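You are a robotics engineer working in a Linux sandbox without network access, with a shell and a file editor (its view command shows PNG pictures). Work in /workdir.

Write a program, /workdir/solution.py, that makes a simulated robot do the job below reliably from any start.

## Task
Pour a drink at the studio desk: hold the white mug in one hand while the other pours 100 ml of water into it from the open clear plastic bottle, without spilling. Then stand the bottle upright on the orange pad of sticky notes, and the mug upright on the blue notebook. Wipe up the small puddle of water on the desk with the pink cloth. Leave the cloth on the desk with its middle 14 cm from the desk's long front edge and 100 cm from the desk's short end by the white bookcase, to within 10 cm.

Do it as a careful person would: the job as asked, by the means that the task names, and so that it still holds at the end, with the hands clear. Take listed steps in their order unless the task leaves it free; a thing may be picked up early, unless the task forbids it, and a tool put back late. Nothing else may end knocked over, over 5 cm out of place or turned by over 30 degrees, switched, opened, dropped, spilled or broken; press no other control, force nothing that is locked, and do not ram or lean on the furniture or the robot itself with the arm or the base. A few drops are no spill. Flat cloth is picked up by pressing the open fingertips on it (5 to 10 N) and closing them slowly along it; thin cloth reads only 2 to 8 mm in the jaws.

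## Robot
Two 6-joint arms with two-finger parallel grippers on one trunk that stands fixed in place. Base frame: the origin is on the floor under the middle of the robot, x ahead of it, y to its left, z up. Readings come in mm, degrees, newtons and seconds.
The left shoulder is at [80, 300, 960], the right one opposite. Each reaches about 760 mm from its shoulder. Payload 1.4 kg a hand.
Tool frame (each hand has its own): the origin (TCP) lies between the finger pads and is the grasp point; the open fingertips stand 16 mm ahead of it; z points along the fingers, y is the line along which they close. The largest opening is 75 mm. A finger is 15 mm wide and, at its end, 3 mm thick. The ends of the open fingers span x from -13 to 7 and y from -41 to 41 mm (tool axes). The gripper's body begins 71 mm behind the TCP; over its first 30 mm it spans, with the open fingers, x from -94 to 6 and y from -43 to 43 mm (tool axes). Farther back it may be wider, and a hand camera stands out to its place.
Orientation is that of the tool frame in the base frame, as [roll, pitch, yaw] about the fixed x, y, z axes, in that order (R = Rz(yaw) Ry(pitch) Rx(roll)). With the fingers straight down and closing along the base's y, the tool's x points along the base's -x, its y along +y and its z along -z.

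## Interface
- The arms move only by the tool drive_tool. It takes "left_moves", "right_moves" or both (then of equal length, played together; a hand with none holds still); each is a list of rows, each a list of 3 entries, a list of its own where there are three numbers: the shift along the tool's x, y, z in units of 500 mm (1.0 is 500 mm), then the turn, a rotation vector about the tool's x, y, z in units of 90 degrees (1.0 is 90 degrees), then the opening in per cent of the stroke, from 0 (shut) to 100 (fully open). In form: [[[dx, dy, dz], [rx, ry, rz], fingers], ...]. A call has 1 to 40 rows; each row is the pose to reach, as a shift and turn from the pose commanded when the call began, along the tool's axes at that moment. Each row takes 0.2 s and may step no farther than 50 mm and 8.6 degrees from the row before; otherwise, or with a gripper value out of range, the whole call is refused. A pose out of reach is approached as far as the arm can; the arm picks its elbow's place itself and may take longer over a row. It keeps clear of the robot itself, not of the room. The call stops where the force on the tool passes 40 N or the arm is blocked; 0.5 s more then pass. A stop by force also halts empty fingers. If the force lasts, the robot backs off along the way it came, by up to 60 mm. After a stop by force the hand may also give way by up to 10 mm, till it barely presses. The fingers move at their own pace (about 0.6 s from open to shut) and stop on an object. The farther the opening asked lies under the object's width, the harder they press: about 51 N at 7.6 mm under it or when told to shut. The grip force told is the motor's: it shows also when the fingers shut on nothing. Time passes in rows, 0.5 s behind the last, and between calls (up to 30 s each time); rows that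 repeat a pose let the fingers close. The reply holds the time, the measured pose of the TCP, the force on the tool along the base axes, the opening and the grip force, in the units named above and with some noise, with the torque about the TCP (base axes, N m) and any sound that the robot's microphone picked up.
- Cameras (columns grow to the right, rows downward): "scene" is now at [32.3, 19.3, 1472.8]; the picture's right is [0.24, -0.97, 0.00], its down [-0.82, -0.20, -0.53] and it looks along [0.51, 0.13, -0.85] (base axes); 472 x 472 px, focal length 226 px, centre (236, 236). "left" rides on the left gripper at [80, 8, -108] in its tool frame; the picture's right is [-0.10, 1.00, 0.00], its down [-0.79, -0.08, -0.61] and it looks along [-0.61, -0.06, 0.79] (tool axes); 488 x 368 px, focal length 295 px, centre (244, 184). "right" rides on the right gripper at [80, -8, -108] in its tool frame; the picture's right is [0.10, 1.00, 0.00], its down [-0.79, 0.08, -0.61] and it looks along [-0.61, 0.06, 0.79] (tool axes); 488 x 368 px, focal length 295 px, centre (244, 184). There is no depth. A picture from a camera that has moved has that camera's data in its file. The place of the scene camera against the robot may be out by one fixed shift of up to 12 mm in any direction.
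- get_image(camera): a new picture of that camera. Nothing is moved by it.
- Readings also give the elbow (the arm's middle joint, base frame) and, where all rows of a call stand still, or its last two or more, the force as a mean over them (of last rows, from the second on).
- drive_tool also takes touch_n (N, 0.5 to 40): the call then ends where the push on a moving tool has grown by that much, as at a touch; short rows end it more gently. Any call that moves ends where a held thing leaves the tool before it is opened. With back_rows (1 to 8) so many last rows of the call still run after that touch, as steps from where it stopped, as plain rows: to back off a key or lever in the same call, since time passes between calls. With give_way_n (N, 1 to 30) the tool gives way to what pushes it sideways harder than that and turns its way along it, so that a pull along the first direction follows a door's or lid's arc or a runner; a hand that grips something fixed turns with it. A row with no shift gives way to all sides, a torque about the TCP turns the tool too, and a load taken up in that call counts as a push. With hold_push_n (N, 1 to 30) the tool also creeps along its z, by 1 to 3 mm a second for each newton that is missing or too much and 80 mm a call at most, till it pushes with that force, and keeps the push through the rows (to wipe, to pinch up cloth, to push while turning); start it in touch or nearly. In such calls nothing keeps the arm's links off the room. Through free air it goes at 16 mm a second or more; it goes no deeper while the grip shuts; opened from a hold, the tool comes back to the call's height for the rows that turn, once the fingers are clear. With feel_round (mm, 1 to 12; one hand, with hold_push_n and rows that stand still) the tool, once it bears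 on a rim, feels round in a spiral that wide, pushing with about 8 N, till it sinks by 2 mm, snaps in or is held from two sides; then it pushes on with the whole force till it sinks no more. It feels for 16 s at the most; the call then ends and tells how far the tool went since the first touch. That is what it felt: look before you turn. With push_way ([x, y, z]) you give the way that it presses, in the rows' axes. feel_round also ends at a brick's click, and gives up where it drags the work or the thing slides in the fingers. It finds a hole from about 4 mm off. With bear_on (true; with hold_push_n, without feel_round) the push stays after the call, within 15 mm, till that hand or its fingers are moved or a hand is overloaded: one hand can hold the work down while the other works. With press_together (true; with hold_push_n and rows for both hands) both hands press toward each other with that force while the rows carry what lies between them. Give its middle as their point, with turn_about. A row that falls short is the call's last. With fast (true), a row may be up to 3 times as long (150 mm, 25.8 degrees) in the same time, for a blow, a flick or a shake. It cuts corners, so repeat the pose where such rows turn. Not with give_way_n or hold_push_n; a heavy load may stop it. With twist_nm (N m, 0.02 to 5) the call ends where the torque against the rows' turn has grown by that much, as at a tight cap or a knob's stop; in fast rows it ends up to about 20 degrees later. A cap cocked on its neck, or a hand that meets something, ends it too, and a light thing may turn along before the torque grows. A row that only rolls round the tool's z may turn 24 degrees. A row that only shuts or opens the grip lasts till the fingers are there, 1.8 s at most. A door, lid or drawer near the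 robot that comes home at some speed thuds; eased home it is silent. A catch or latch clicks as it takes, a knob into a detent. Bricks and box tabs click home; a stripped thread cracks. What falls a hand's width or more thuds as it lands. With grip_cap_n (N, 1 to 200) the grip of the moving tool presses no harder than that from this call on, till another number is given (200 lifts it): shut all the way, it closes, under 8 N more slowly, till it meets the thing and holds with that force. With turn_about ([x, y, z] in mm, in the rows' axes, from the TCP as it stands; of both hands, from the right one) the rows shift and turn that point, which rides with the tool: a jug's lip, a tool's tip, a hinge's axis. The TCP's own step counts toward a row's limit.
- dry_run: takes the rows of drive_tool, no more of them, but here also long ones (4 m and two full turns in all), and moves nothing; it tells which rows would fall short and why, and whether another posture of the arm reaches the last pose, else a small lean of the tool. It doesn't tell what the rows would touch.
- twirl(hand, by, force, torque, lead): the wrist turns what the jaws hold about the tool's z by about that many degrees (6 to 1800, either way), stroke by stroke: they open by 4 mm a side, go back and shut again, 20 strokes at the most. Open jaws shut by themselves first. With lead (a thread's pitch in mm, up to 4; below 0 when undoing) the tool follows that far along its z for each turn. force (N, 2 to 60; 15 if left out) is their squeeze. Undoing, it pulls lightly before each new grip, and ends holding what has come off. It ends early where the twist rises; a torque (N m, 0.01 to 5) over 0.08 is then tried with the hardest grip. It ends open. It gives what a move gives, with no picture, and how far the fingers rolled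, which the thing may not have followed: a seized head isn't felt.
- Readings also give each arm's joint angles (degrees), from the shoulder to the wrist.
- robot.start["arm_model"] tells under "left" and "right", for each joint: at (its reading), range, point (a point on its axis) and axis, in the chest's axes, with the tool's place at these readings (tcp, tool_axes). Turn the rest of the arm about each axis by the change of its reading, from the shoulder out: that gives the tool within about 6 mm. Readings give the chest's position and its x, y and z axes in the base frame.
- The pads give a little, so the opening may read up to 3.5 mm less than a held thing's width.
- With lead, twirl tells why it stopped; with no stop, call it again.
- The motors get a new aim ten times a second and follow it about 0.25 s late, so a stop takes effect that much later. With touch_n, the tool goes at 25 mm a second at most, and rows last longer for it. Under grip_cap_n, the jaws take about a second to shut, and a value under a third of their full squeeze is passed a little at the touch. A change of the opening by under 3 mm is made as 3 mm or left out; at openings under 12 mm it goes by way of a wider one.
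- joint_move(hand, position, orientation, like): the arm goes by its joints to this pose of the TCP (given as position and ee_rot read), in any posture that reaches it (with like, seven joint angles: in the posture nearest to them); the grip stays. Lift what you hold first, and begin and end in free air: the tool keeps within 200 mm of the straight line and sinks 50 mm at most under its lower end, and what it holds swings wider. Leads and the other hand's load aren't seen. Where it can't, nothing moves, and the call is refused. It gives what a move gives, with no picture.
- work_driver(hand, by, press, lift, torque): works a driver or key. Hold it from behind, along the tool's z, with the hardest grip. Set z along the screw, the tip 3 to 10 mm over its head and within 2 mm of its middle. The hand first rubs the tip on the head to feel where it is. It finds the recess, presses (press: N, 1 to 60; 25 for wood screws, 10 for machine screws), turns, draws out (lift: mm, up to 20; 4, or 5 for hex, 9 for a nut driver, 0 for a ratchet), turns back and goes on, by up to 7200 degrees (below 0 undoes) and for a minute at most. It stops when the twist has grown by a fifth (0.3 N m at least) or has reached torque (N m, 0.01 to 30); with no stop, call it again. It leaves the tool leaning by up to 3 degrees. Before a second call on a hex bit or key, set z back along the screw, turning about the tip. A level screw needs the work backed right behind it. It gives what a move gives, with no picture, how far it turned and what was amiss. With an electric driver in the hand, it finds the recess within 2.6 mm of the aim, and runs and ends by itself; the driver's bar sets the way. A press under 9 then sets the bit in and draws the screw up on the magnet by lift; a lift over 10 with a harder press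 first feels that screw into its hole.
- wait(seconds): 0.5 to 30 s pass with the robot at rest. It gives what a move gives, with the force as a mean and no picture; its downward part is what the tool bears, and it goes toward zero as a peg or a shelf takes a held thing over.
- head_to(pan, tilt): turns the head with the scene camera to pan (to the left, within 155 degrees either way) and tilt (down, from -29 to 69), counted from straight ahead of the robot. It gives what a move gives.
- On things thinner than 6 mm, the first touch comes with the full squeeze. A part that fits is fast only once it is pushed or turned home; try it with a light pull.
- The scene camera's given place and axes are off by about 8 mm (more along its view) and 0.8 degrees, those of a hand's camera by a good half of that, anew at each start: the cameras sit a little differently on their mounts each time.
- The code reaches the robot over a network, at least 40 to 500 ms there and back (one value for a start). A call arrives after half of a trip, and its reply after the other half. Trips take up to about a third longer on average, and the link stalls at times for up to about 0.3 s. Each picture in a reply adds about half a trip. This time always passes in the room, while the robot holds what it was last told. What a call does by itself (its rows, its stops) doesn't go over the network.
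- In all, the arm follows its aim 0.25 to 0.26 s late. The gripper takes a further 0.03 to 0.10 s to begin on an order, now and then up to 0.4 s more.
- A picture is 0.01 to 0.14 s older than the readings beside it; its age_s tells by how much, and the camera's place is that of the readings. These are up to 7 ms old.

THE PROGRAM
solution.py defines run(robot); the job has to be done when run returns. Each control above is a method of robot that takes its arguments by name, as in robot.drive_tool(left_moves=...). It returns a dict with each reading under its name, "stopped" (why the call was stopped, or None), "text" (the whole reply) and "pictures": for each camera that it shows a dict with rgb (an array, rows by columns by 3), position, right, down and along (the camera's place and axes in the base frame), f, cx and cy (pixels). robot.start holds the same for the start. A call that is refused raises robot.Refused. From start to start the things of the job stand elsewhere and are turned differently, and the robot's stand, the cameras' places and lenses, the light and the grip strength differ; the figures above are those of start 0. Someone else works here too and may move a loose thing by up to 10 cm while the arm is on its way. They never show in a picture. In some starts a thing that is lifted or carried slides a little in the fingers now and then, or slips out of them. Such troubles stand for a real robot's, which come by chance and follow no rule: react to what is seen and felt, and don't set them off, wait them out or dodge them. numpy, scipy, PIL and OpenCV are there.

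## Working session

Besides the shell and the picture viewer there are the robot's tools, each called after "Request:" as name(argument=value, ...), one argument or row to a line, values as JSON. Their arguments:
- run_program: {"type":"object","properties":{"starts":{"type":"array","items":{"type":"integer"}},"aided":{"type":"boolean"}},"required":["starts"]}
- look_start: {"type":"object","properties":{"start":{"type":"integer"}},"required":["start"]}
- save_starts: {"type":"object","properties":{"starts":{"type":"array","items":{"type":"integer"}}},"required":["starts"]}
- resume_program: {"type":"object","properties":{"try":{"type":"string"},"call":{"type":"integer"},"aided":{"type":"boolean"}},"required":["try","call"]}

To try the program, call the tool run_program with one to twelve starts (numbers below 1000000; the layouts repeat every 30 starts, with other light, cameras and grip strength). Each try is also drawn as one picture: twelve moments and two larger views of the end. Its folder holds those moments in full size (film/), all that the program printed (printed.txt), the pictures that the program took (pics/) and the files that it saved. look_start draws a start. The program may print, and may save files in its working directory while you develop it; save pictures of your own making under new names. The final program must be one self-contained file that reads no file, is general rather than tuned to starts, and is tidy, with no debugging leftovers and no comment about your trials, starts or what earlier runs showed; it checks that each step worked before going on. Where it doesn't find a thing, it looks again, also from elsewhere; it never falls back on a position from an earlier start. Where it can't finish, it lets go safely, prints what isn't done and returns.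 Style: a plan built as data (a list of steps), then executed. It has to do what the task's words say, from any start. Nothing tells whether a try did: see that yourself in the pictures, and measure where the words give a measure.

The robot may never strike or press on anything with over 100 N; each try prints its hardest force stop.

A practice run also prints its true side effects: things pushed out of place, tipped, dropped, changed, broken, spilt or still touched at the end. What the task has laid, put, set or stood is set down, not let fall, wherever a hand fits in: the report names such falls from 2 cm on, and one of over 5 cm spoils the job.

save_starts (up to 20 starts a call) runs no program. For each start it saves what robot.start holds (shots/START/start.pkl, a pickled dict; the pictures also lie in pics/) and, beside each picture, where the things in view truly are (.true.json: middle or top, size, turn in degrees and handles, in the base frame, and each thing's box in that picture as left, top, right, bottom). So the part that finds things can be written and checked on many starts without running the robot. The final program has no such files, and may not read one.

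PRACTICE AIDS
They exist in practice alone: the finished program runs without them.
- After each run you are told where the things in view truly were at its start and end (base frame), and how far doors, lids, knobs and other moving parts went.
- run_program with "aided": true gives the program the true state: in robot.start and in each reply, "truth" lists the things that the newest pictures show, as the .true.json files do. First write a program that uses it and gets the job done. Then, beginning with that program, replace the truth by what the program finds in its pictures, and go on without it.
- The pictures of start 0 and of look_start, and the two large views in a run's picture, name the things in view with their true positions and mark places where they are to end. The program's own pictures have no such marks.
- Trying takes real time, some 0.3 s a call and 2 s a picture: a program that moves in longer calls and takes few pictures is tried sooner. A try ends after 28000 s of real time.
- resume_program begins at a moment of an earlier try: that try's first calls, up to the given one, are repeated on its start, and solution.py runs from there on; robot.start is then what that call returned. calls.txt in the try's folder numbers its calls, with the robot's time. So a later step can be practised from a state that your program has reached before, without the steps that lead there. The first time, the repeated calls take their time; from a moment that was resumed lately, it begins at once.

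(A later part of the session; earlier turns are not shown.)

```bash
cd /workdir; ls; wc -l src/*.py; cat mk.sh
```

```text
__pycache__
dev
mk.sh
pics
runs
shots
solution.py
src
start0
tab.py
v
  245 src/a_geo.py
  441 src/b_vis.py
  171 src/c_rig.py
  635 src/d_job.py
   34 src/z_tap.py
 1526 total
cat src/[a-z]_*.py > solution.py; python3 -m py_compile solution.py
```

```bash
cd /workdir; cat src/a_geo.py
```

```text
"""Pour a drink at the studio desk, put bottle and mug in their places, and wipe up the puddle.

Lengths are in mm and angles in degrees; a pose is a 4 x 4 matrix in the robot's base frame.
The left hand holds the mug by its rim, so that its camera sees the water rise; the right hand pours.
"""
import copy
from collections import namedtuple
from contextlib import suppress
from itertools import cycle

import cv2
import numpy as np
from scipy.spatial.transform import Rotation as Rot

DESK_Z = 750.0
MUG_R, MUG_INNER, MUG_H, MUG_FLOOR = 39.0, 35.0, 95.0, 6.0
BOTTLE_R, BOTTLE_H = 32.0, 213.0
LABEL = (65.2, 114.5)
RING_R, RING = 13.2, (198.5, 202.0)
PAD = (76.0, 76.0, 10.0)
NOTEBOOK = (148.0, 210.0, 17.0)
STROKE = 75.0
WORK_AREA = np.array([560.0, 0.0, 0.0])
UP = np.array([0.0, 0.0, 1.0])


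class Trouble(Exception):
    """A step did not work."""


# ---------------------------------------------------------------- geometry

def normed(v):
    return v / np.maximum(np.linalg.norm(v, axis=-1, keepdims=True), 1e-9)


def length(v):
    return float(np.linalg.norm(v))


def at(point, z):
    return np.array([point[0], point[1], z], float)


def toward(angle):
    return np.array([np.cos(np.radians(angle)), np.sin(np.radians(angle)), 0.0])


def bearing(v):
    return float(np.degrees(np.arctan2(v[1], v[0])))


def wrapped(angle):
    return (angle + 180) % 360 - 180


def lean_of(axis):
    return float(np.degrees(np.arccos(np.clip(axis[2], -1, 1))))


def turn(vector):
    return cv2.Rodrigues(np.radians(np.asarray(vector, float)))[0]


def turn_of(R):
    return Rot.from_matrix(R).as_rotvec(degrees=True)


def upright(axis):
    """The least turn that sets an axis upright."""
    return turn(normed(np.cross(axis, UP)) * lean_of(axis))


def pose(R, p):
    T = np.eye(4)
    T[:3, :3], T[:3, 3] = R, p
    return T


def placed(T, points):
    return np.asarray(points, float) @ T[:3, :3].T + T[:3, 3]


def shifted(T, shift):
    return pose(T[:3, :3], T[:3, 3] + shift)


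def backed(T, distance):
    return shifted(T, -distance * T[:3, 2])


def between(A, B, share):
    R = turn(share * turn_of(B[:3, :3] @ A[:3, :3].T)) @ A[:3, :3]
    return pose(R, A[:3, 3] + share * (B[:3, 3] - A[:3, 3]))


def apart(A, B):
    """The shift and the turn between two poses."""
    return length(B[:3, 3] - A[:3, 3]), length(turn_of(B[:3, :3] @ A[:3, :3].T))


def pointing(heading, pitch=90.0):
    """Tool axes with the fingers along a heading, pitched below the horizon, and the camera behind or under them."""
    return turn(heading * UP) @ turn([0, pitch - 90, 0]) @ np.diag([-1.0, 1.0, -1.0])


# ---------------------------------------------------------------- arms and their errors

class Arm:
    """One arm's chain of joints. Its error is an offset of each joint and a shift of the whole."""

    TURNING = [0, 1, 3, 4, 5, 6]

    def __init__(self, start, hand):
        model, chest = start["arm_model"][hand], np.array(start["chest position"])
        self.home = np.array(model["at"])[self.TURNING]
        self.range = np.array(model["range"])[self.TURNING]
        self.points = np.array(model["point"])[self.TURNING] + chest
        self.axes = normed(np.array(model["axis"])[self.TURNING])
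        self.home_tool = pose(Rot.from_matrix(np.array(model["tool_axes"]).T).as_matrix(), model["tcp"] + chest)
        self.foot = at(self.points[0], 0)
        self.error = np.zeros(9)
        home_miss = np.column_stack([np.radians(np.cross(self.axes, self.home_tool[:3, 3] - self.points)).T, np.eye(3)])
        self.prior = np.vstack([np.diag(1 / np.array([1.2, 1.6, 1.0, 4.0, 2.2, 2.8, 15, 15, 15])), home_miss / 4.5])

    def chain(self, joints, error):
        """The tool's pose, and a point on and the direction of each joint's axis."""
        R, p, points, axes = np.eye(3), error[6:], [], []
        for point, axis, angle in zip(self.points, self.axes, joints + error[:6] - self.home):
            points.append(R @ point + p)
            axes.append(R @ axis)
            R = R @ turn(axis * angle)
            p = points[-1] - R @ point
        return pose(R, p) @ self.home_tool, np.array(points), np.array(axes)

    def tool(self, joints):
        return self.chain(joints, self.error)[0]

    def as_read(self, joints):
        return self.chain(joints, np.zeros(9))[0]

    def reach(self, goal, near=None, margin=0.5, error=None):
        """The joint readings that bring the tool nearest to a pose, and by how much it misses."""
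        joints = np.array(self.home if near is None else near, float)
        low, high = self.range[:, 0] + margin, self.range[:, 1] - margin
        for _ in range(40):
            T, points, axes = self.chain(joints, self.error if error is None else error)
            miss = np.r_[goal[:3, 3] - T[:3, 3], 100 * cv2.Rodrigues(goal[:3, :3] @ T[:3, :3].T)[0].ravel()]
            J = np.vstack([np.cross(axes, T[:3, 3] - points).T, 100 * axes.T])
            for _ in range(2):
                step = np.degrees(np.linalg.solve(J.T @ J + 30 * np.eye(6), J.T @ miss))
                J = J * ~(((joints <= low) & (step < 0)) | ((joints >= high) & (step > 0)))
            last, joints = joints, np.clip(joints + step * min(1, 20 / max(np.abs(step).max(), 1e-9)), low, high)
            if np.abs(joints - last).max() < 0.005:
                break
        return joints, length(miss)

    def can_reach(self, goal, margin=2.0):
        return self.reach(goal, margin=margin)[1] < 0.5


class Head:
    """The scene camera. Its error is a turn on its mount and a shift."""

    def __init__(self):
        self.error = np.zeros(6)
        self.prior = np.diag(1 / np.array([0.6, 0.6, 0.6, 9, 9, 9]))

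    def view_of(self, picture):
        given = camera_pose(picture)
        return View(picture, self.chain(given, self.error)[0], "scene", given)

    def chain(self, given, error):
        T = pose(given[:3, :3] @ turn(error[:3]), given[:3, 3] + error[3:])
        return T, np.tile(T[:3, 3], (3, 1)), T[:3, :3].T


Sighting = namedtuple("Sighting", "camera reading centre axis weights lean spot level")


class Survey:
    """Fits the errors of the arms and the scene camera to all sightings of things that stand upright on the desk."""

    def __init__(self, carriers):
        self.carriers = carriers
        self.sightings = []
        self.spots = []
        self.spot_of = {}
        self.expected = {}

    def expect(self, name, place):
        """A thing has been moved; it should now stand about here."""
        self.spot_of.pop(name, None)
        self.expected[name] = place

    def place(self, name):
        return np.array(self.spots[self.spot_of[name]] if name in self.spot_of else self.expected.get(name, WORK_AREA))

    def add(self, name, view, centre, axis, level, lean):
        """Take in a sighting; a thing that is not where it was counts as moved."""
        T = self.carriers[view.camera].chain(view.reading, self.carriers[view.camera].error)[0]
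        sight, distance = normed(centre - view.p), length(centre - view.p)
        along_sight = np.outer(sight, sight)
        weights = (np.eye(3) - along_sight) / (1.2 + 0.5 * distance / view.f) + along_sight / (1.2 + (distance / 180) ** 3)
        new = Sighting(view.camera, view.reading, placed(np.linalg.inv(T), centre), axis @ T[:3, :3], weights, lean,
                       len(self.spots), level)
        choices = [(new, self.spots + [at(centre, level)], 14.0)]
        if name in self.spot_of:
            choices.append((new._replace(spot=self.spot_of[name]), self.spots, 0.0))
        fits = [(*self.fit(self.sightings + [sighting], spots), sighting, price) for sighting, spots, price in choices]
        _, errors, self.spots, sighting, _ = min(fits, key=lambda fit: fit[0] + fit[4])
        for camera, error in errors.items():
            self.carriers[camera].error = error
        self.sightings.append(sighting)
        self.spot_of[name] = sighting.spot

    def fit(self, sightings, spots):
        sizes = np.cumsum([0] + [len(carrier.error) for carrier in self.carriers.values()])
        part = {camera: slice(*sizes[i:i + 2]) for i, camera in enumerate(self.carriers)}
        x = np.concatenate([carrier.error for carrier in self.carriers.values()] + [spot[:2] for spot in spots])
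        for _ in range(4):
            rows, misses = [], []
            for camera, carrier in self.carriers.items():
                rows.append(np.zeros((len(carrier.prior), len(x))))
                rows[-1][:, part[camera]] = carrier.prior
                misses.append(carrier.prior @ x[part[camera]])
            for seen in sightings:
                T, points, axes = self.carriers[seen.camera].chain(seen.reading, x[part[seen.camera]])
                centre, axis = placed(T, seen.centre), T[:3, :3] @ seen.axis
                spot = slice(sizes[-1] + 2 * seen.spot, sizes[-1] + 2 * seen.spot + 2)
                lean_miss = np.degrees(axis[:2]) / seen.lean
                trust = (1 + lean_miss @ lean_miss / 4) ** -0.5
                J = np.zeros((5, len(x)))
                J[:3, part[seen.camera]] = seen.weights @ np.column_stack([np.radians(np.cross(axes, centre - points)).T, np.eye(3)])
                J[3:, part[seen.camera]] = np.pad(np.cross(axes, axis).T[:2], ((0, 0), (0, 3))) * trust / seen.lean
                J[:3, spot] = -seen.weights[:, :2]
                rows.append(J)
                misses.append(np.r_[seen.weights @ (centre - at(x[spot], seen.level)), trust * lean_miss])
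            J, miss = np.vstack(rows), np.concatenate(misses)
            step = np.linalg.solve(J.T @ J, -J.T @ miss)
            x = x + step
        spots = [at(xy, spot[2]) for xy, spot in zip(x[sizes[-1]:].reshape(-1, 2), spots)]
        return length(miss + J @ step) ** 2, {camera: x[part[camera]] for camera in part}, spots
```

```bash
cd /workdir; cat src/b_vis.py
```

```text
# ---------------------------------------------------------------- pictures

def paint(red_green, green_blue, spread):
    """A feature that is the brightness where the colour is the given one."""
    def feature(r, g, b):
        off = (r - g - red_green) ** 2 + (g - b - green_blue) ** 2
        return np.exp(np.maximum(r, b) - 0.5 * (off / spread ** 2) ** 2) / 140
    return feature


FEATURES = {
    "light": lambda r, g, b: 0.6 * r + 0.4 * g,
    "orange": lambda r, g, b: np.minimum(r - b, 4 * (r - g) + 0.15),
    "green": lambda r, g, b: g - 0.5 * np.maximum(r, b) - 0.5 * r,
    "warm": lambda r, g, b: r - b,
    "water": lambda r, g, b: b - 0.6 * r,
    "pad": paint(0.25, 0.33, 0.17),
    "notebook": paint(-0.54, -0.55, 0.24),
    "cloth": paint(0.22, -0.15, 0.15),
}


def camera_pose(picture):
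    axes = np.array([picture["right"], picture["down"], picture["along"]], float).T
    return pose(Rot.from_matrix(axes).as_matrix(), picture["position"])


class View:
    """One picture, the pose of its camera, and which of its pixels the hand leaves open."""

    def __init__(self, picture, T, camera, reading):
        self.rgb = np.asarray(picture["rgb"])
        self.R, self.p = T[:3, :3], T[:3, 3]
        self.camera, self.reading = camera, reading
        self.f = float(picture["f"])
        self.c = np.array([picture["cx"], picture["cy"]], float) - 0.5
        self.open = np.ones(self.rgb.shape[:2], np.float32)
        self.cache = {}

    def feature(self, name, blur):
        if blur not in self.cache:
            smooth = cv2.GaussianBlur(self.rgb.astype(np.float32), (0, 0), blur)
            self.cache[blur] = np.log(smooth + 12).transpose(2, 0, 1)
        if (name, blur) not in self.cache:
            self.cache[name, blur] = FEATURES[name](*self.cache[blur]).astype(np.float32)
        return self.cache[name, blur]

    def project(self, points):
        local = (points - self.p) @ self.R
        return self.c + self.f * local[..., :2] / np.maximum(local[..., 2:], 5.0)

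    def on_level(self, uv, z):
        uv = (np.asarray(uv, float) - self.c) / self.f
        ray = np.concatenate([uv, np.ones_like(uv[..., :1])], -1) @ self.R.T
        return self.p + ray * (z - self.p[2]) / np.minimum(ray[..., 2:], -1e-3)

    def hull(self, points):
        mask = np.zeros_like(self.open)
        cv2.fillConvexPoly(mask, cv2.convexHull(np.round(np.clip(self.project(points), -3000, 3000)).astype(np.int32)), 1.0)
        return mask

    def without(self, bodies):
        """The same view with the pixels closed that these sets of points cover."""
        view = copy.copy(self)
        for points in bodies:
            view.open = view.open * (1 - self.hull(points))
        return view

    def hide_hand(self, tool, width):
        finger = np.array([(6, -1, 18), (-9, -1, 18), (6, 5, 18), (8, 8, -15), (8, 19, -55), (8, -1, -55), (-61, -1, -47)], float)
        body = [(x, side * (width / 2 + 19), z) for x, z in ((6, -56), (6, -90), (-60, -47), (-94, -71)) for side in (-1, 1)]
        for part in (body, finger + (0, width / 2, 0), (finger + (0, width / 2, 0)) * (1, -1, 1)):
            self.open *= 1 - self.hull(placed(tool, part))

    def pixel_at(self, point):
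        return length(point - self.p) / self.f


def sample(image, uv, outside=cv2.BORDER_REPLICATE):
    flat = np.ascontiguousarray(uv.reshape(-1, uv.shape[-2], 2), np.float32)
    values = cv2.remap(image, flat, None, cv2.INTER_LINEAR, borderMode=outside)
    return values.reshape(uv.shape[:-1] + image.shape[2:])


class Outline:
    """Edge points of a model; across each, one feature rises (with a contrast below 0: rises or falls)."""

    def __init__(self):
        self.parts = []

    def add(self, points, way, feature, contrast, weight=1.0):
        self.parts.append((points, normed(np.broadcast_to(way, points.shape)), feature, contrast, weight))
        return self

    def score(self, view, R, p, blur):
        """For each of many poses: how well the points that are in view lie on their edges."""
        total = in_view = 0
        for points, way, feature, contrast, weight in self.parts:
            world = points @ R.transpose(0, 2, 1) + p[:, None]
            uv = view.project(world)
            step = normed(view.project(world + way @ R.transpose(0, 2, 1)) - uv) * (0.4 + blur)
            image = view.feature(feature, blur)
            rise = (sample(image, uv + step) - sample(image, uv - step)) / abs(contrast)
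            rise = rise if contrast > 0 else np.abs(rise)
            seen = weight * sample(view.open, uv, cv2.BORDER_CONSTANT)
            total = total + (seen * rise / np.sqrt(1 + np.abs(rise) ** 1.5)).sum(1)
            in_view = in_view + seen.sum(1)
        count = sum(len(part[0]) * part[4] for part in self.parts)
        return total / (0.4 * count + 0.6 * in_view)


def climb(score, start, spread, blurs, prior=None, rounds=7, count=240):
    """Cross-entropy search for the best parameters, from coarse to fine."""
    rng = np.random.default_rng(0)
    best = np.array(start, float)
    cov = np.diag(np.square(spread))
    for blur in blurs:
        for _ in range(rounds):
            tries = best + rng.standard_normal((count, len(best))) @ np.linalg.cholesky(cov + 1e-8 * np.eye(len(best))).T
            values = score(tries, blur)
            if prior is not None:
                values = values - 0.004 * (((tries - start) / prior) ** 2).sum(1)
            elite = tries[np.argsort(-values)[:count // 8]]
            cov = 0.25 * cov + 0.75 * (elite - best).T @ (elite - best) / len(elite)
            best = elite.mean(0)
        cov = 2 * cov + np.diag(np.square(spread)) * 0.01
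    return best, float(score(best[None], blurs[-1])[0])


def grid(centre, reach, step, levels=(0.0,)):
    ticks = np.arange(-(reach // step), reach // step + 1) * step
    offsets = np.stack(np.meshgrid(ticks, ticks, levels), -1).reshape(-1, 3)
    return centre + offsets[np.linalg.norm(offsets[:, :2], axis=1) <= reach]


def peaks(places, values, gap, count):
    found, values = [], values.copy()
    for _ in range(count):
        found.append(places[np.argmax(values)])
        values[np.linalg.norm(places - found[-1], axis=1) < gap] = -np.inf
    return found


def around(radius, z, first=-180, last=180, count=24):
    angle = np.radians(first + (last - first) * (np.arange(count) + 0.5) / count)
    out = np.stack([np.cos(angle), np.sin(angle), 0 * angle], 1)
    return out * radius + [0, 0, z], out


def flanks(radius, low, high, distance, count):
    angle = np.arccos(min(radius / distance, 0.9))
    out = np.repeat([[np.cos(angle), np.sin(angle), 0], [np.cos(angle), -np.sin(angle), 0]], count, 0)
    return out * radius + np.outer(np.tile(np.linspace(low, high, count), 2), UP), out


def facing(centres, axes, eye):
    """Frames of round things: z along the axis, x toward the eye."""
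    z = normed(np.broadcast_to(axes, np.shape(centres)))
    y = normed(np.cross(z, eye - centres))
    return np.stack([np.cross(y, z), y, z], -1)


def seen_from(view, centre, axis):
    offset = view.p - centre
    return length(np.cross(offset, axis)), offset @ axis


def mug_outline(eye):
    """The mug about the middle of its rim, as seen from eye = (distance from the axis, height)."""
    shape = Outline()
    points, out = flanks(MUG_R, -86, -8, eye[0], 12)
    shape.add(points, -out, "light", 0.35)
    points, out = around(MUG_R - 1.0, 1.5 - MUG_H, -70, 70, 14)
    shape.add(points, 0.6 * UP - out, "light", 0.35)
    points, out = around(MUG_R - 0.3, -1.0, 80, 280, 22)
    shape.add(points, -out, "light", 0.35)
    points, out = around(MUG_R - 0.5, -1.0, -80, 80, 16)
    shape.add(points, -out, "light", 0.12, 0.5)
    points, out = around(MUG_INNER + 0.5, -0.7, -110, 110, 22)
    return shape.add(points, out, "light", 0.2)


def bottle_outline(eye):
    """The bottle about the middle of its foot: from near by its label and neck ring, from afar its water too."""
    shape = Outline()
    points, out = flanks(BOTTLE_R, LABEL[0] + 2, LABEL[1] - 2, eye[0], 12)
    label_top = around(BOTTLE_R, LABEL[1] - 1.5, -72, 72, 16)[0]
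    label_foot = around(BOTTLE_R, LABEL[0], -72, 72, 16)[0]
    if np.hypot(*eye) > 650:
        shape.add(points, -out, "light", 0.4).add(label_top, -UP, "light", 0.25, 0.7).add(label_foot, UP, "green", 0.1, 0.5)
        points, out = flanks(BOTTLE_R, 12, LABEL[0] - 5, eye[0], 8)
        shape.add(points, -out, "light", 0.25, 0.6)
        points, out = around(BOTTLE_R - 2, 3, -70, 70, 12)
        shape.add(points, UP - out, "light", 0.25, 0.6)
        points, out = around(BOTTLE_R, LABEL[1], 110, 250, 12)
        shape.add(points, -out, "light", 0.25, 0.6)
        points, out = around(RING_R + 3, np.mean(RING), count=16)
        return shape.add(points, -out, "orange", 0.25, 1.6)
    shape.add(points, -out, "light", -0.25, 0.6).add(points, -out, "orange", -0.12, 0.4)
    shape.add(label_top, -UP, "light", 0.3).add(label_top, UP, "green", 0.1, 0.4)
    shape.add(label_top + 1.5 * UP, -UP, "green", 0.1, 0.4).add(label_foot, UP, "green", 0.15, 1.3)
    shape.add(around(RING_R, RING[0], -65, 65, 8)[0], UP, "orange", 0.2, 1.5)
    shape.add(around(RING_R, RING[1], -65, 65, 8)[0], -UP, "orange", 0.2, 1.5)
    points, out = flanks(RING_R, RING[0] + 1.5, RING[1] - 1.5, eye[0], 2)
    return shape.add(points, -out, "orange", 0.2, 1.5)


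def finger_outline():
    """The edges of the open fingers, in tool axes."""
    shape = Outline()
    for side in (np.array([1, 1, 1]), np.array([1, -1, 1])):
        back = np.vstack([np.linspace((2.6, 40.2, 13), (5.4, 42.9, -14), 10), np.linspace((5.5, 43.6, -18), (6, 53.5, -52), 10)])
        shape.add(back * side, side * (0.3, 1, 0), "light", 0.25)
        shape.add(np.linspace((-9, 37.5, 14), (-45, 37.5, -32), 12) * side, side * (0, -1, 0), "light", -0.25, 0.7)
        shape.add(np.linspace((2, 38.5, 16), (3, 39, 16), 3) * side, (0, 0, 1), "light", -0.25)
    return shape


def fit_fingers(views, mount):
    """How far the open fingers truly stand from where a camera on this mount expects them, in tool axes."""
    shape = finger_outline()
    tools = [pose(view.R, view.p) @ np.linalg.inv(mount) for view in views]

    def score(x, blur):
        return sum(shape.score(view, np.broadcast_to(T[:3, :3], (len(x), 3, 3)), placed(T, x), blur)
                   for view, T in zip(views, tools)) / len(views)

    places = grid(np.zeros(3), 15, 2.5, np.arange(-15, 15.1, 2.5))
    starts = peaks(places, score(places, 2.0), 7, 3)
    return max((climb(score, start, [2, 1.5, 2], (1.5, 0.7)) for start in starts), key=lambda fit: fit[1])


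Fit = namedtuple("Fit", "centre axes score")
Doubt = namedtuple("Doubt", "height lean")


def best_of(fits):
    return max(fits, key=lambda fit: fit.score)


def blurs_for(view, point):
    return (2.0, 1.2, 0.7) if view.pixel_at(point) < 2.2 else (1.0, 0.6)


class Round:
    """A round thing: its outline, the height of its origin over its foot, and that of its middle over the origin."""

    def __init__(self, outline, origin, middle, least, lean):
        self.outline, self.origin, self.middle, self.least, self.lean = outline, origin, middle, least, lean

    def score(self, view, centre, axis):
        shape = self.outline(seen_from(view, centre, axis))
        return float(shape.score(view, facing(centre[None], axis, view.p), centre[None], blurs_for(view, centre)[-1])[0])

    def refine(self, view, centre, axis, shift, lean):
        """Refine place and axis; shift and lean tell how unsure they are."""
        shape = self.outline(seen_from(view, centre, axis))
        frame = facing(centre, axis, view.p)

        def poses(x):
            axes = normed(axis + np.radians(x[:, 3:]) @ frame[:, :2].T)
            centres = centre + self.middle * (axis - axes) + x[:, :3]
            return facing(centres, axes, view.p), centres

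        spread = np.r_[np.broadcast_to(shift, 3), lean, lean]
        best, score = climb(lambda x, blur: shape.score(view, *poses(x), blur), np.zeros(5), 0.4 * spread,
                            blurs_for(view, centre)[-2:], spread)
        R, p = poses(best[None])
        return Fit(p[0], R[0], score)

    def search(self, view, places, axis, blur, lean, count):
        shape = self.outline(seen_from(view, places.mean(0), axis))
        values = np.concatenate([shape.score(view, facing(some, axis, view.p), some, blur)
                                 for some in np.array_split(places, 1 + len(places) // 8000)])
        shift = (5, 5, 2 if view.camera == "scene" else 5)
        return best_of([self.refine(view, place, axis, shift, lean) for place in peaks(places, values, 8, count)])

    def close_by(self, view, near, axis, lean, reach=14):
        """Search finely all round a place."""
        step = max(2.0, 1.5 * view.pixel_at(near))
        levels = np.arange(-reach, reach + 0.1, step) if view.camera != "scene" else (0.0,)
        return self.search(view, grid(near, reach, step, levels), axis, 1.2, lean, 3)

    def find(self, view, near, reach, doubt):
        """Search round a place for the thing standing upright."""
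        fit = self.close_by(view, near, UP, doubt.lean)
        if fit.score < self.least + 0.2:
            blur = blurs_for(view, near)[0]
            step = max(view.pixel_at(near) * blur, reach / 85)
            levels = np.arange(-2 * doubt.height, 2 * doubt.height + 0.1, 4) if view.camera != "scene" else (0.0,)
            places = grid(near, reach, step * (1.5 if len(levels) > 5 else 1), levels)
            fit = best_of([fit, self.search(view, places, UP, blur, doubt.lean, 5)])
        if view.camera == "scene":
            return fit
        axes = [normed(UP + np.radians(doubt.lean) * toward(way)) for way in range(0, 360, 90)]
        middle = fit.centre + self.middle * fit.axes[:, 2]
        return best_of([fit] + [self.refine(view, middle - self.middle * axis, axis, 5, doubt.lean) for axis in axes])


class Slab:
    """A flat box of one colour; its origin is the middle of its top."""

    def __init__(self, size, colour, contrast, least):
        self.size, self.colour, self.origin, self.least, self.lean = size, colour, size[2], least, 30.0
        self.shape = Outline()
        half = np.array([size[0], size[1], 0]) / 2
        for out, side in (((1, 0, 0), (0, 1, 0)), ((0, 1, 0), (1, 0, 0))):
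            for sign in (1, -1):
                middle, run = sign * half * out, 0.88 * half * side
                self.shape.add(np.linspace(middle - run, middle + run, 12), -sign * np.array(out), colour, contrast)

    def find(self, view, near, reach, doubt):
        blurs = blurs_for(view, near)
        places = grid(near, reach, max(1.5 * view.pixel_at(near) * blurs[0], reach / 70))
        colour = sample(view.feature(self.colour, blurs[0]), view.project(places[None]), cv2.BORDER_CONSTANT)[0]
        places = places[np.argsort(-colour)[:700]]
        yaws = np.arange(0, 90 if self.size[0] == self.size[1] else 180, 7.5)
        tries = np.column_stack([np.repeat(places, len(yaws), 0), np.tile(yaws, len(places))])
        spread = np.array([5, 5, doubt.height, 4])

        def score(x, blur):
            return self.shape.score(view, Rot.from_euler("z", x[:, 3:], degrees=True).as_matrix(), x[:, :3], blur)

        stayed = np.column_stack([np.tile(near, (len(yaws), 1)), yaws])
        starts = peaks(tries, score(tries, blurs[0]), 25, 3) + peaks(stayed, score(stayed, blurs[0]), 25, 1)
        fits = [climb(score, start, 0.6 * spread, blurs, spread) for start in starts]
        best, value = max(fits, key=lambda fit: fit[1] - min(0.1, length(fit[0][:3] - near) / 300))
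        return Fit(best[:3], turn(best[3] * UP), value)


THINGS = {
    "mug": Round(mug_outline, MUG_H, -MUG_H / 2, 0.5, 0.9),
    "bottle": Round(bottle_outline, 0.0, 100.0, 0.38, 1.5),
    "pad": Slab(PAD, "pad", 0.6, 0.35),
    "notebook": Slab(NOTEBOOK, "notebook", 0.4, 0.35),
}
BODIES = {
    "mug": np.vstack([around(MUG_R + 3, z)[0] for z in (0, -MUG_H)]),
    "bottle": np.vstack([around(radius + 4, z)[0] for radius, z in ((BOTTLE_R, 0), (BOTTLE_R, 155), (RING_R, BOTTLE_H))]),
}
HANDLE_WAYS = np.arange(0, 360, 5)


def handle_evidence(view, rim):
    """For each bearing: how much a light handle shows there beside the mug's body."""
    free = view.without([rim + BODIES["mug"]]).open
    light = view.feature("light", 1.0)
    bow = np.radians(np.linspace(-60, 75, 16))
    evidence = []
    for way in HANDLE_WAYS:
        line = rim + np.outer(MUG_R + 33 * np.cos(bow), toward(way)) + np.outer(29 * np.sin(bow) - 45, UP)
        uv = view.project(line)
        across = normed(np.gradient(uv, axis=0))[:, ::-1] * (1, -1) * 11 / view.pixel_at(rim)
        lines = np.stack([uv, uv + across, uv - across])
        values, seen = sample(light, lines), sample(free, lines, cv2.BORDER_CONSTANT)
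        beside = (values[1:] * seen[1:]).sum(0) / np.maximum(seen[1:].sum(0), 1e-6)
        seen = seen[0] * (seen[1:].sum(0) > 0.5)
        evidence.append((np.clip(values[0] - beside, -0.6, 0.6) * seen).sum() / (4 + seen.sum()))
    return np.array(evidence)


def neck_outline(eye):
    """The orange ring of the bottle's neck about its middle, seen from near."""
    shape = Outline()
    for side in (-1, 1):
        shape.add(around(RING_R, side * np.ptp(RING) / 2, -70, 70, 16)[0], -side * UP, "orange", 0.3)
    points, out = flanks(RING_R, -1.0, 1.0, eye[0], 2)
    return shape.add(points, -out, "orange", 0.3)


NECK = Round(neck_outline, 0.0, 0.0, 0.5, None)


def water_level(view, mug):
    """The height of the water over the foot of a mug with this pose, and how clearly its edge shows."""
    rim, axis = mug[:3, 3], mug[:3, 2]
    axes = facing(rim, axis, view.p)
    heights = np.arange(MUG_FLOOR + 3, 70, 0.25)
    ring = around(MUG_INNER, 0, 100, 260, 60)[0] @ axes.T
    edges = rim + (heights[:, None, None] - MUG_H - ring[:, 2:] / axis[2]) * axis + ring
    uv = view.project(edges)
    across = normed(np.gradient(uv, axis=1))[..., ::-1] * (1, -1)
    across *= 1.2 * np.sign((across * (view.project(edges - axis) - uv)).sum(-1, keepdims=True))
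    image = view.feature("water", 0.8)
    seen = sample(view.open * view.hull(around(MUG_INNER - 1.5, 0, count=48)[0] @ axes.T + rim), uv)
    rise = np.clip(sample(image, uv + across) - sample(image, uv - across), -0.08, 0.08) / 0.08
    clearness = np.convolve((rise * seen).sum(1) / (8 + seen.sum(1)), np.hanning(9) / 4, "same")
    return heights[np.argmax(clearness)], clearness.max()


def find_desk(view):
    """The desk's pose: at its front right corner, x along the front edge to that corner, y to the back."""
    warm, light = view.feature("warm", 1.0), view.feature("light", 1.0)

    def step(image, points, out):
        rise = sample(image, view.project(points + 12 * out), cv2.BORDER_REFLECT) - sample(image, view.project(points - 12 * out), cv2.BORDER_REFLECT)
        return np.clip(rise / 0.3, -1, 1).mean(-1)

    def front(yaw):
        starts = at(WORK_AREA, DESK_Z) - np.arange(-100, 500, 4.0)[:, None] * toward(yaw + 90)
        values = step(warm, starts[:, None] + np.linspace(-350, 550, 60)[:, None] * toward(yaw), -toward(yaw + 90))
        return values.max(), yaw, starts[np.argmax(values)]

    front_score, yaw, start = max((front(yaw) for yaw in np.arange(-100, 0, 0.5)), key=lambda line: line[0])
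    corners = start + np.arange(300, 1300, 4.0)[:, None] * toward(yaw)
    ends = corners[:, None] + np.linspace(20, 650, 60)[:, None] * toward(yaw + 90)
    values = (step(warm, ends, toward(yaw)) + step(light, ends, toward(yaw))) / 2
    return pose(turn(yaw * UP), corners[np.argmax(values)]), min(front_score, values.max())


def cloth_patch(view):
    """The points of the largest pink patch, taken to lie on the desk."""
    pink = (view.feature("cloth", 1.0) * view.open > 0.22).astype(np.uint8)
    count, labels, stats, _ = cv2.connectedComponentsWithStats(cv2.morphologyEx(pink, cv2.MORPH_CLOSE, np.ones((3, 3))))
    best = np.zeros((0, 3))
    for label in 1 + np.argsort(-stats[1:, cv2.CC_STAT_AREA])[:4]:
        rough = view.on_level(np.argwhere(labels == label)[:, ::-1].mean(0), DESK_Z + 10)
        places = grid(rough, 260, 4.0)
        inside = sample((labels == label).astype(np.float32), view.project(places[None]), cv2.BORDER_CONSTANT)[0] > 0.5
        if inside.sum() > len(best) and length(rough[:2]) < 1100:
            best = places[inside]
    return best




def puddle_evidence(view, centres):
    """For each place on the desk: how well a smooth patch with a sharp, closed edge shows round it."""
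    radii, ways, contrast = np.arange(9, 56, 1.5), around(1, 0, count=36)[1], 0.08
    uv = view.project(centres[:, None, None] + ways[:, None] * radii[:, None]).reshape(len(centres), -1, 2)
    light = sample(view.feature("light", 0.7), uv).reshape(-1, len(ways), len(radii))
    seen = sample(view.open, uv, cv2.BORDER_CONSTANT).reshape(light.shape)
    drop = light[..., :-2] - light[..., 2:]
    edge = drop[..., 3:-3] - np.maximum(0, (drop[..., :-6] + drop[..., 6:]) / 2)
    rough = np.cumsum(np.minimum(np.abs(drop[..., :-6]), 0.15), -1) / np.arange(1, edge.shape[-1] + 1)
    gain = ((np.clip(edge / contrast, -1, 1) - rough / contrast) * seen[..., 4:-4])[..., 4:]
    best = gain[:, 0]
    for way in range(1, len(ways)):
        padded = np.pad(best, ((0, 0), (3, 3)), constant_values=-99)
        best = gain[:, way] + np.max([padded[:, k:k + best.shape[1]] - 0.1 * (k - 3) ** 2 for k in range(7)], 0)
    return best.max(1) / len(ways)
```

```bash
cd /workdir; cat src/c_rig.py
```

```text
# ---------------------------------------------------------------- the robot

FRICTION = np.array([0.2, 0.55, 0.4, 0.36, 0.32, 0.34])
COMPLIANCE = np.array([0.72, 0.72, 0.72, 2.9, 5.7, 5.7])
ROW_TIME, ROW_LIMIT, CALL_ROWS = 0.2, (48.0, 8.2), 40
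TIPS = np.array([0.0, 0.0, 16.0])
HAND_BODY = np.array([(x, y, z) for x in (-98, 10) for y in (-54, 54) for z in (-110, -47)], float)
HAND_HULL = np.array([(x, y * side, z) for side in (-1, 0, 1) for x, y, z in (
    (0, 41, 16), (-30, 47, -15), (-60, 54, -47), (-94, 54, -71), (-45, 54, -71), (6, 54, -56), (55, 25, -90), (100, 25, -95))])


class Link:
    """The robot and its latest readings."""

    def __init__(self, robot):
        self.robot, self.reply = robot, robot.start

    def call(self, name, **arguments):
        try:
            reply = getattr(self.robot, name)(**arguments)
        except self.robot.Refused as refusal:
            raise Trouble(f"{name} was refused: {refusal}") from refusal
        if "left_joint angles" in reply:
            self.reply = reply
        return reply

    def picture(self, camera):
        return self.call("get_image", camera=camera)["pictures"][camera]


class Hand:
    """Moves and pictures in true poses. The motors' aim leads the soft joints by their friction and their sag."""

    def __init__(self, link, name):
        self.link, self.name = link, name
        self.arm = Arm(link.reply, name)
        self.aim = self.joints
        self.opening = 100.0
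        self.way_out = []
        self.bear(0.0)
        R = Rot.from_euler("xyz", link.reply[name + "_ee_rot"], degrees=True).as_matrix()
        self.given_mount = np.linalg.inv(pose(R, link.reply[name + "_position"])) @ camera_pose(link.reply["pictures"][name])
        self.mount = self.given_mount

    @property
    def joints(self):
        return np.array(self.link.reply[self.name + "_joint angles"])[Arm.TURNING]

    @property
    def tool(self):
        return self.arm.tool(self.joints)

    @property
    def width(self):
        return self.link.reply[self.name + "_width"]

    def view_of(self, picture):
        joints = self.arm.reach(camera_pose(picture) @ np.linalg.inv(self.given_mount), self.joints, -5, np.zeros(9))[0]
        view = View(picture, self.arm.tool(joints) @ self.mount, self.name, joints)
        view.hide_hand(self.arm.tool(joints), self.width)
        return view

    def look(self):
        return self.view_of(self.link.picture(self.name))

    def bodies(self):
        """Sets of points that enclose the hand and the links of its arm."""
        T, points, _ = self.arm.chain(self.joints, self.arm.error)
        ball = 55 * np.vstack([np.eye(3), -np.eye(3)])
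        ends = [*points[1:5], placed(T, (0, 0, -110))]
        return [placed(T, HAND_HULL)] + [np.vstack([a + ball, b + ball]) for a, b in zip(ends, ends[1:])]

    def downward(self, tips, heading):
        """The steepest pose within reach that has the fingertips at a place."""
        across = toward(bearing(tips - self.arm.foot) - 90)
        for lean in range(0, 60, 5):
            R = turn(lean * across) @ pointing(heading)
            if self.arm.can_reach(pose(R, at(tips, max(tips[2], DESK_Z + 60)) - R @ TIPS)):
                break
        return pose(R, tips - R @ TIPS)

    def bear(self, weight, point=(0.0, 0.0, 0.0)):
        """From the next move on, hold up a weight (N) at a point of the tool; below 0, press down with it."""
        self.weight, self.weight_point, self.trim = weight, point, np.zeros(6)

    def sag(self, joints):
        T, points, axes = self.arm.chain(joints, self.arm.error)
        torques = (axes * np.cross(placed(T, self.weight_point) - points, self.weight * UP)).sum(1) / 1000
        return COMPLIANCE * torques + self.trim

    def paced(self, path, speed):
        """Joint readings along a path, one for each row, gently started and ended."""
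        poses = [self.arm.as_read(joints) for joints in path]
        way = np.cumsum([0] + [max(*np.multiply(apart(A, B), (1, 5.8)), 1e-6) for A, B in zip(poses, poses[1:])])
        count = int(np.ceil(way[-1] * np.pi / 2 / (ROW_TIME * speed)))
        marks = way[-1] * (1 - np.cos(np.pi * np.arange(1, count + 1) / count)) / 2
        return np.column_stack([np.interp(marks, way, column) for column in np.transpose(path)])

    def follow(self, path, speed=180.0, touching=False):
        """Drive through a list of joint readings, after taking up any change of the load."""
        start = last = self.joints
        slack = self.aim - start - self.sag(start)
        lead = np.clip(slack, -FRICTION, FRICTION)
        ramp = int(np.abs(slack - lead).max() / 0.35)
        aims = list(np.linspace(self.aim, self.aim - slack + lead, ramp + 1)[1:])
        for joints in self.paced([start, *path, *[start] * (len(path) == 0)], speed):
            lead = np.clip(lead + 8 * (joints - last), -FRICTION, FRICTION)
            aims.append(joints + lead + self.sag(joints))
            last = joints
        self.drive(np.clip(aims, self.arm.range[:, 0] + 0.1, self.arm.range[:, 1] - 0.1))
        if touching:
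            return
        slack = self.aim - self.joints - self.sag(self.joints)
        miss = slack - np.where(np.abs(last - start) > 0.3, lead, np.clip(slack, -FRICTION, FRICTION))
        if self.weight:
            self.trim = np.clip(self.trim + 0.7 * miss, -3, 3)
        else:
            self.aim = self.aim - np.sign(miss) * np.maximum(np.abs(miss) - 0.25, 0.3 * np.abs(miss))

    def drive(self, aims):
        poses = [self.arm.as_read(self.aim)]
        for goal in map(self.arm.as_read, aims):
            last, count = poses[-1], int(1 + max(np.divide(apart(poses[-1], goal), ROW_LIMIT)))
            poses += [between(last, goal, (k + 1) / count) for k in range(count)]
        self.aim = aims[-1]
        for first in range(0, len(poses) - 1, CALL_ROWS):
            steps = np.linalg.inv(poses[first]) @ poses[first + 1:first + 1 + CALL_ROWS]
            rows = [[(step[:3, 3] / 500).tolist(), (turn_of(step[:3, :3]) / 90).tolist(), self.opening] for step in steps]
            stopped = self.link.call("drive_tool", **{self.name + "_moves": rows})["stopped"]
            if stopped:
                self.aim = self.joints + self.sag(self.joints)
                raise Trouble(f"the {self.name} arm stopped: {stopped}")

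    def move(self, *poses, **options):
        """Drive the tool on straight lines through poses."""
        path, last = [self.joints], self.tool
        for goal in poses:
            count = int(1 + max(np.divide(apart(last, goal), (25, 5))))
            for k in range(count):
                joints, miss = self.arm.reach(between(last, goal, (k + 1) / count), path[-1])
                path.append(joints)
            if miss > 6:
                raise Trouble(f"a pose is out of the {self.name} arm's reach")
            last = goal
        self.follow(path[1:], **options)

    def settle(self, *poses, within=2.0, **options):
        """Move, and make up for what the soft joints leave undone."""
        self.move(*poses, **options)
        for _ in range(2):
            if max(np.multiply(apart(self.tool, poses[-1]), (1, 2))) > within:
                self.move(poses[-1], speed=60)

    def swing(self, goal, **options):
        """Go to a pose by turning all joints evenly."""
        self.follow(np.linspace(self.joints, self.arm.reach(goal, self.joints)[0], 13)[1:], **options)

    def back_out(self):
        """Leave by the poses that were noted on the way in."""
        poses, self.way_out = self.way_out, []
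        if poses:
            self.move(poses[0], speed=70, touching=True)
            self.move(*poses[1:])

    def fingers(self, *widths, **options):
        """Open or close the fingers through widths, one a row."""
        rows = [[[0, 0, 0], [0, 0, 0], float(np.clip(100 * width / STROKE, 0, 100))] for width in widths]
        self.opening = rows[-1][2]
        self.link.call("drive_tool", **{self.name + "_moves": rows}, **options)
```

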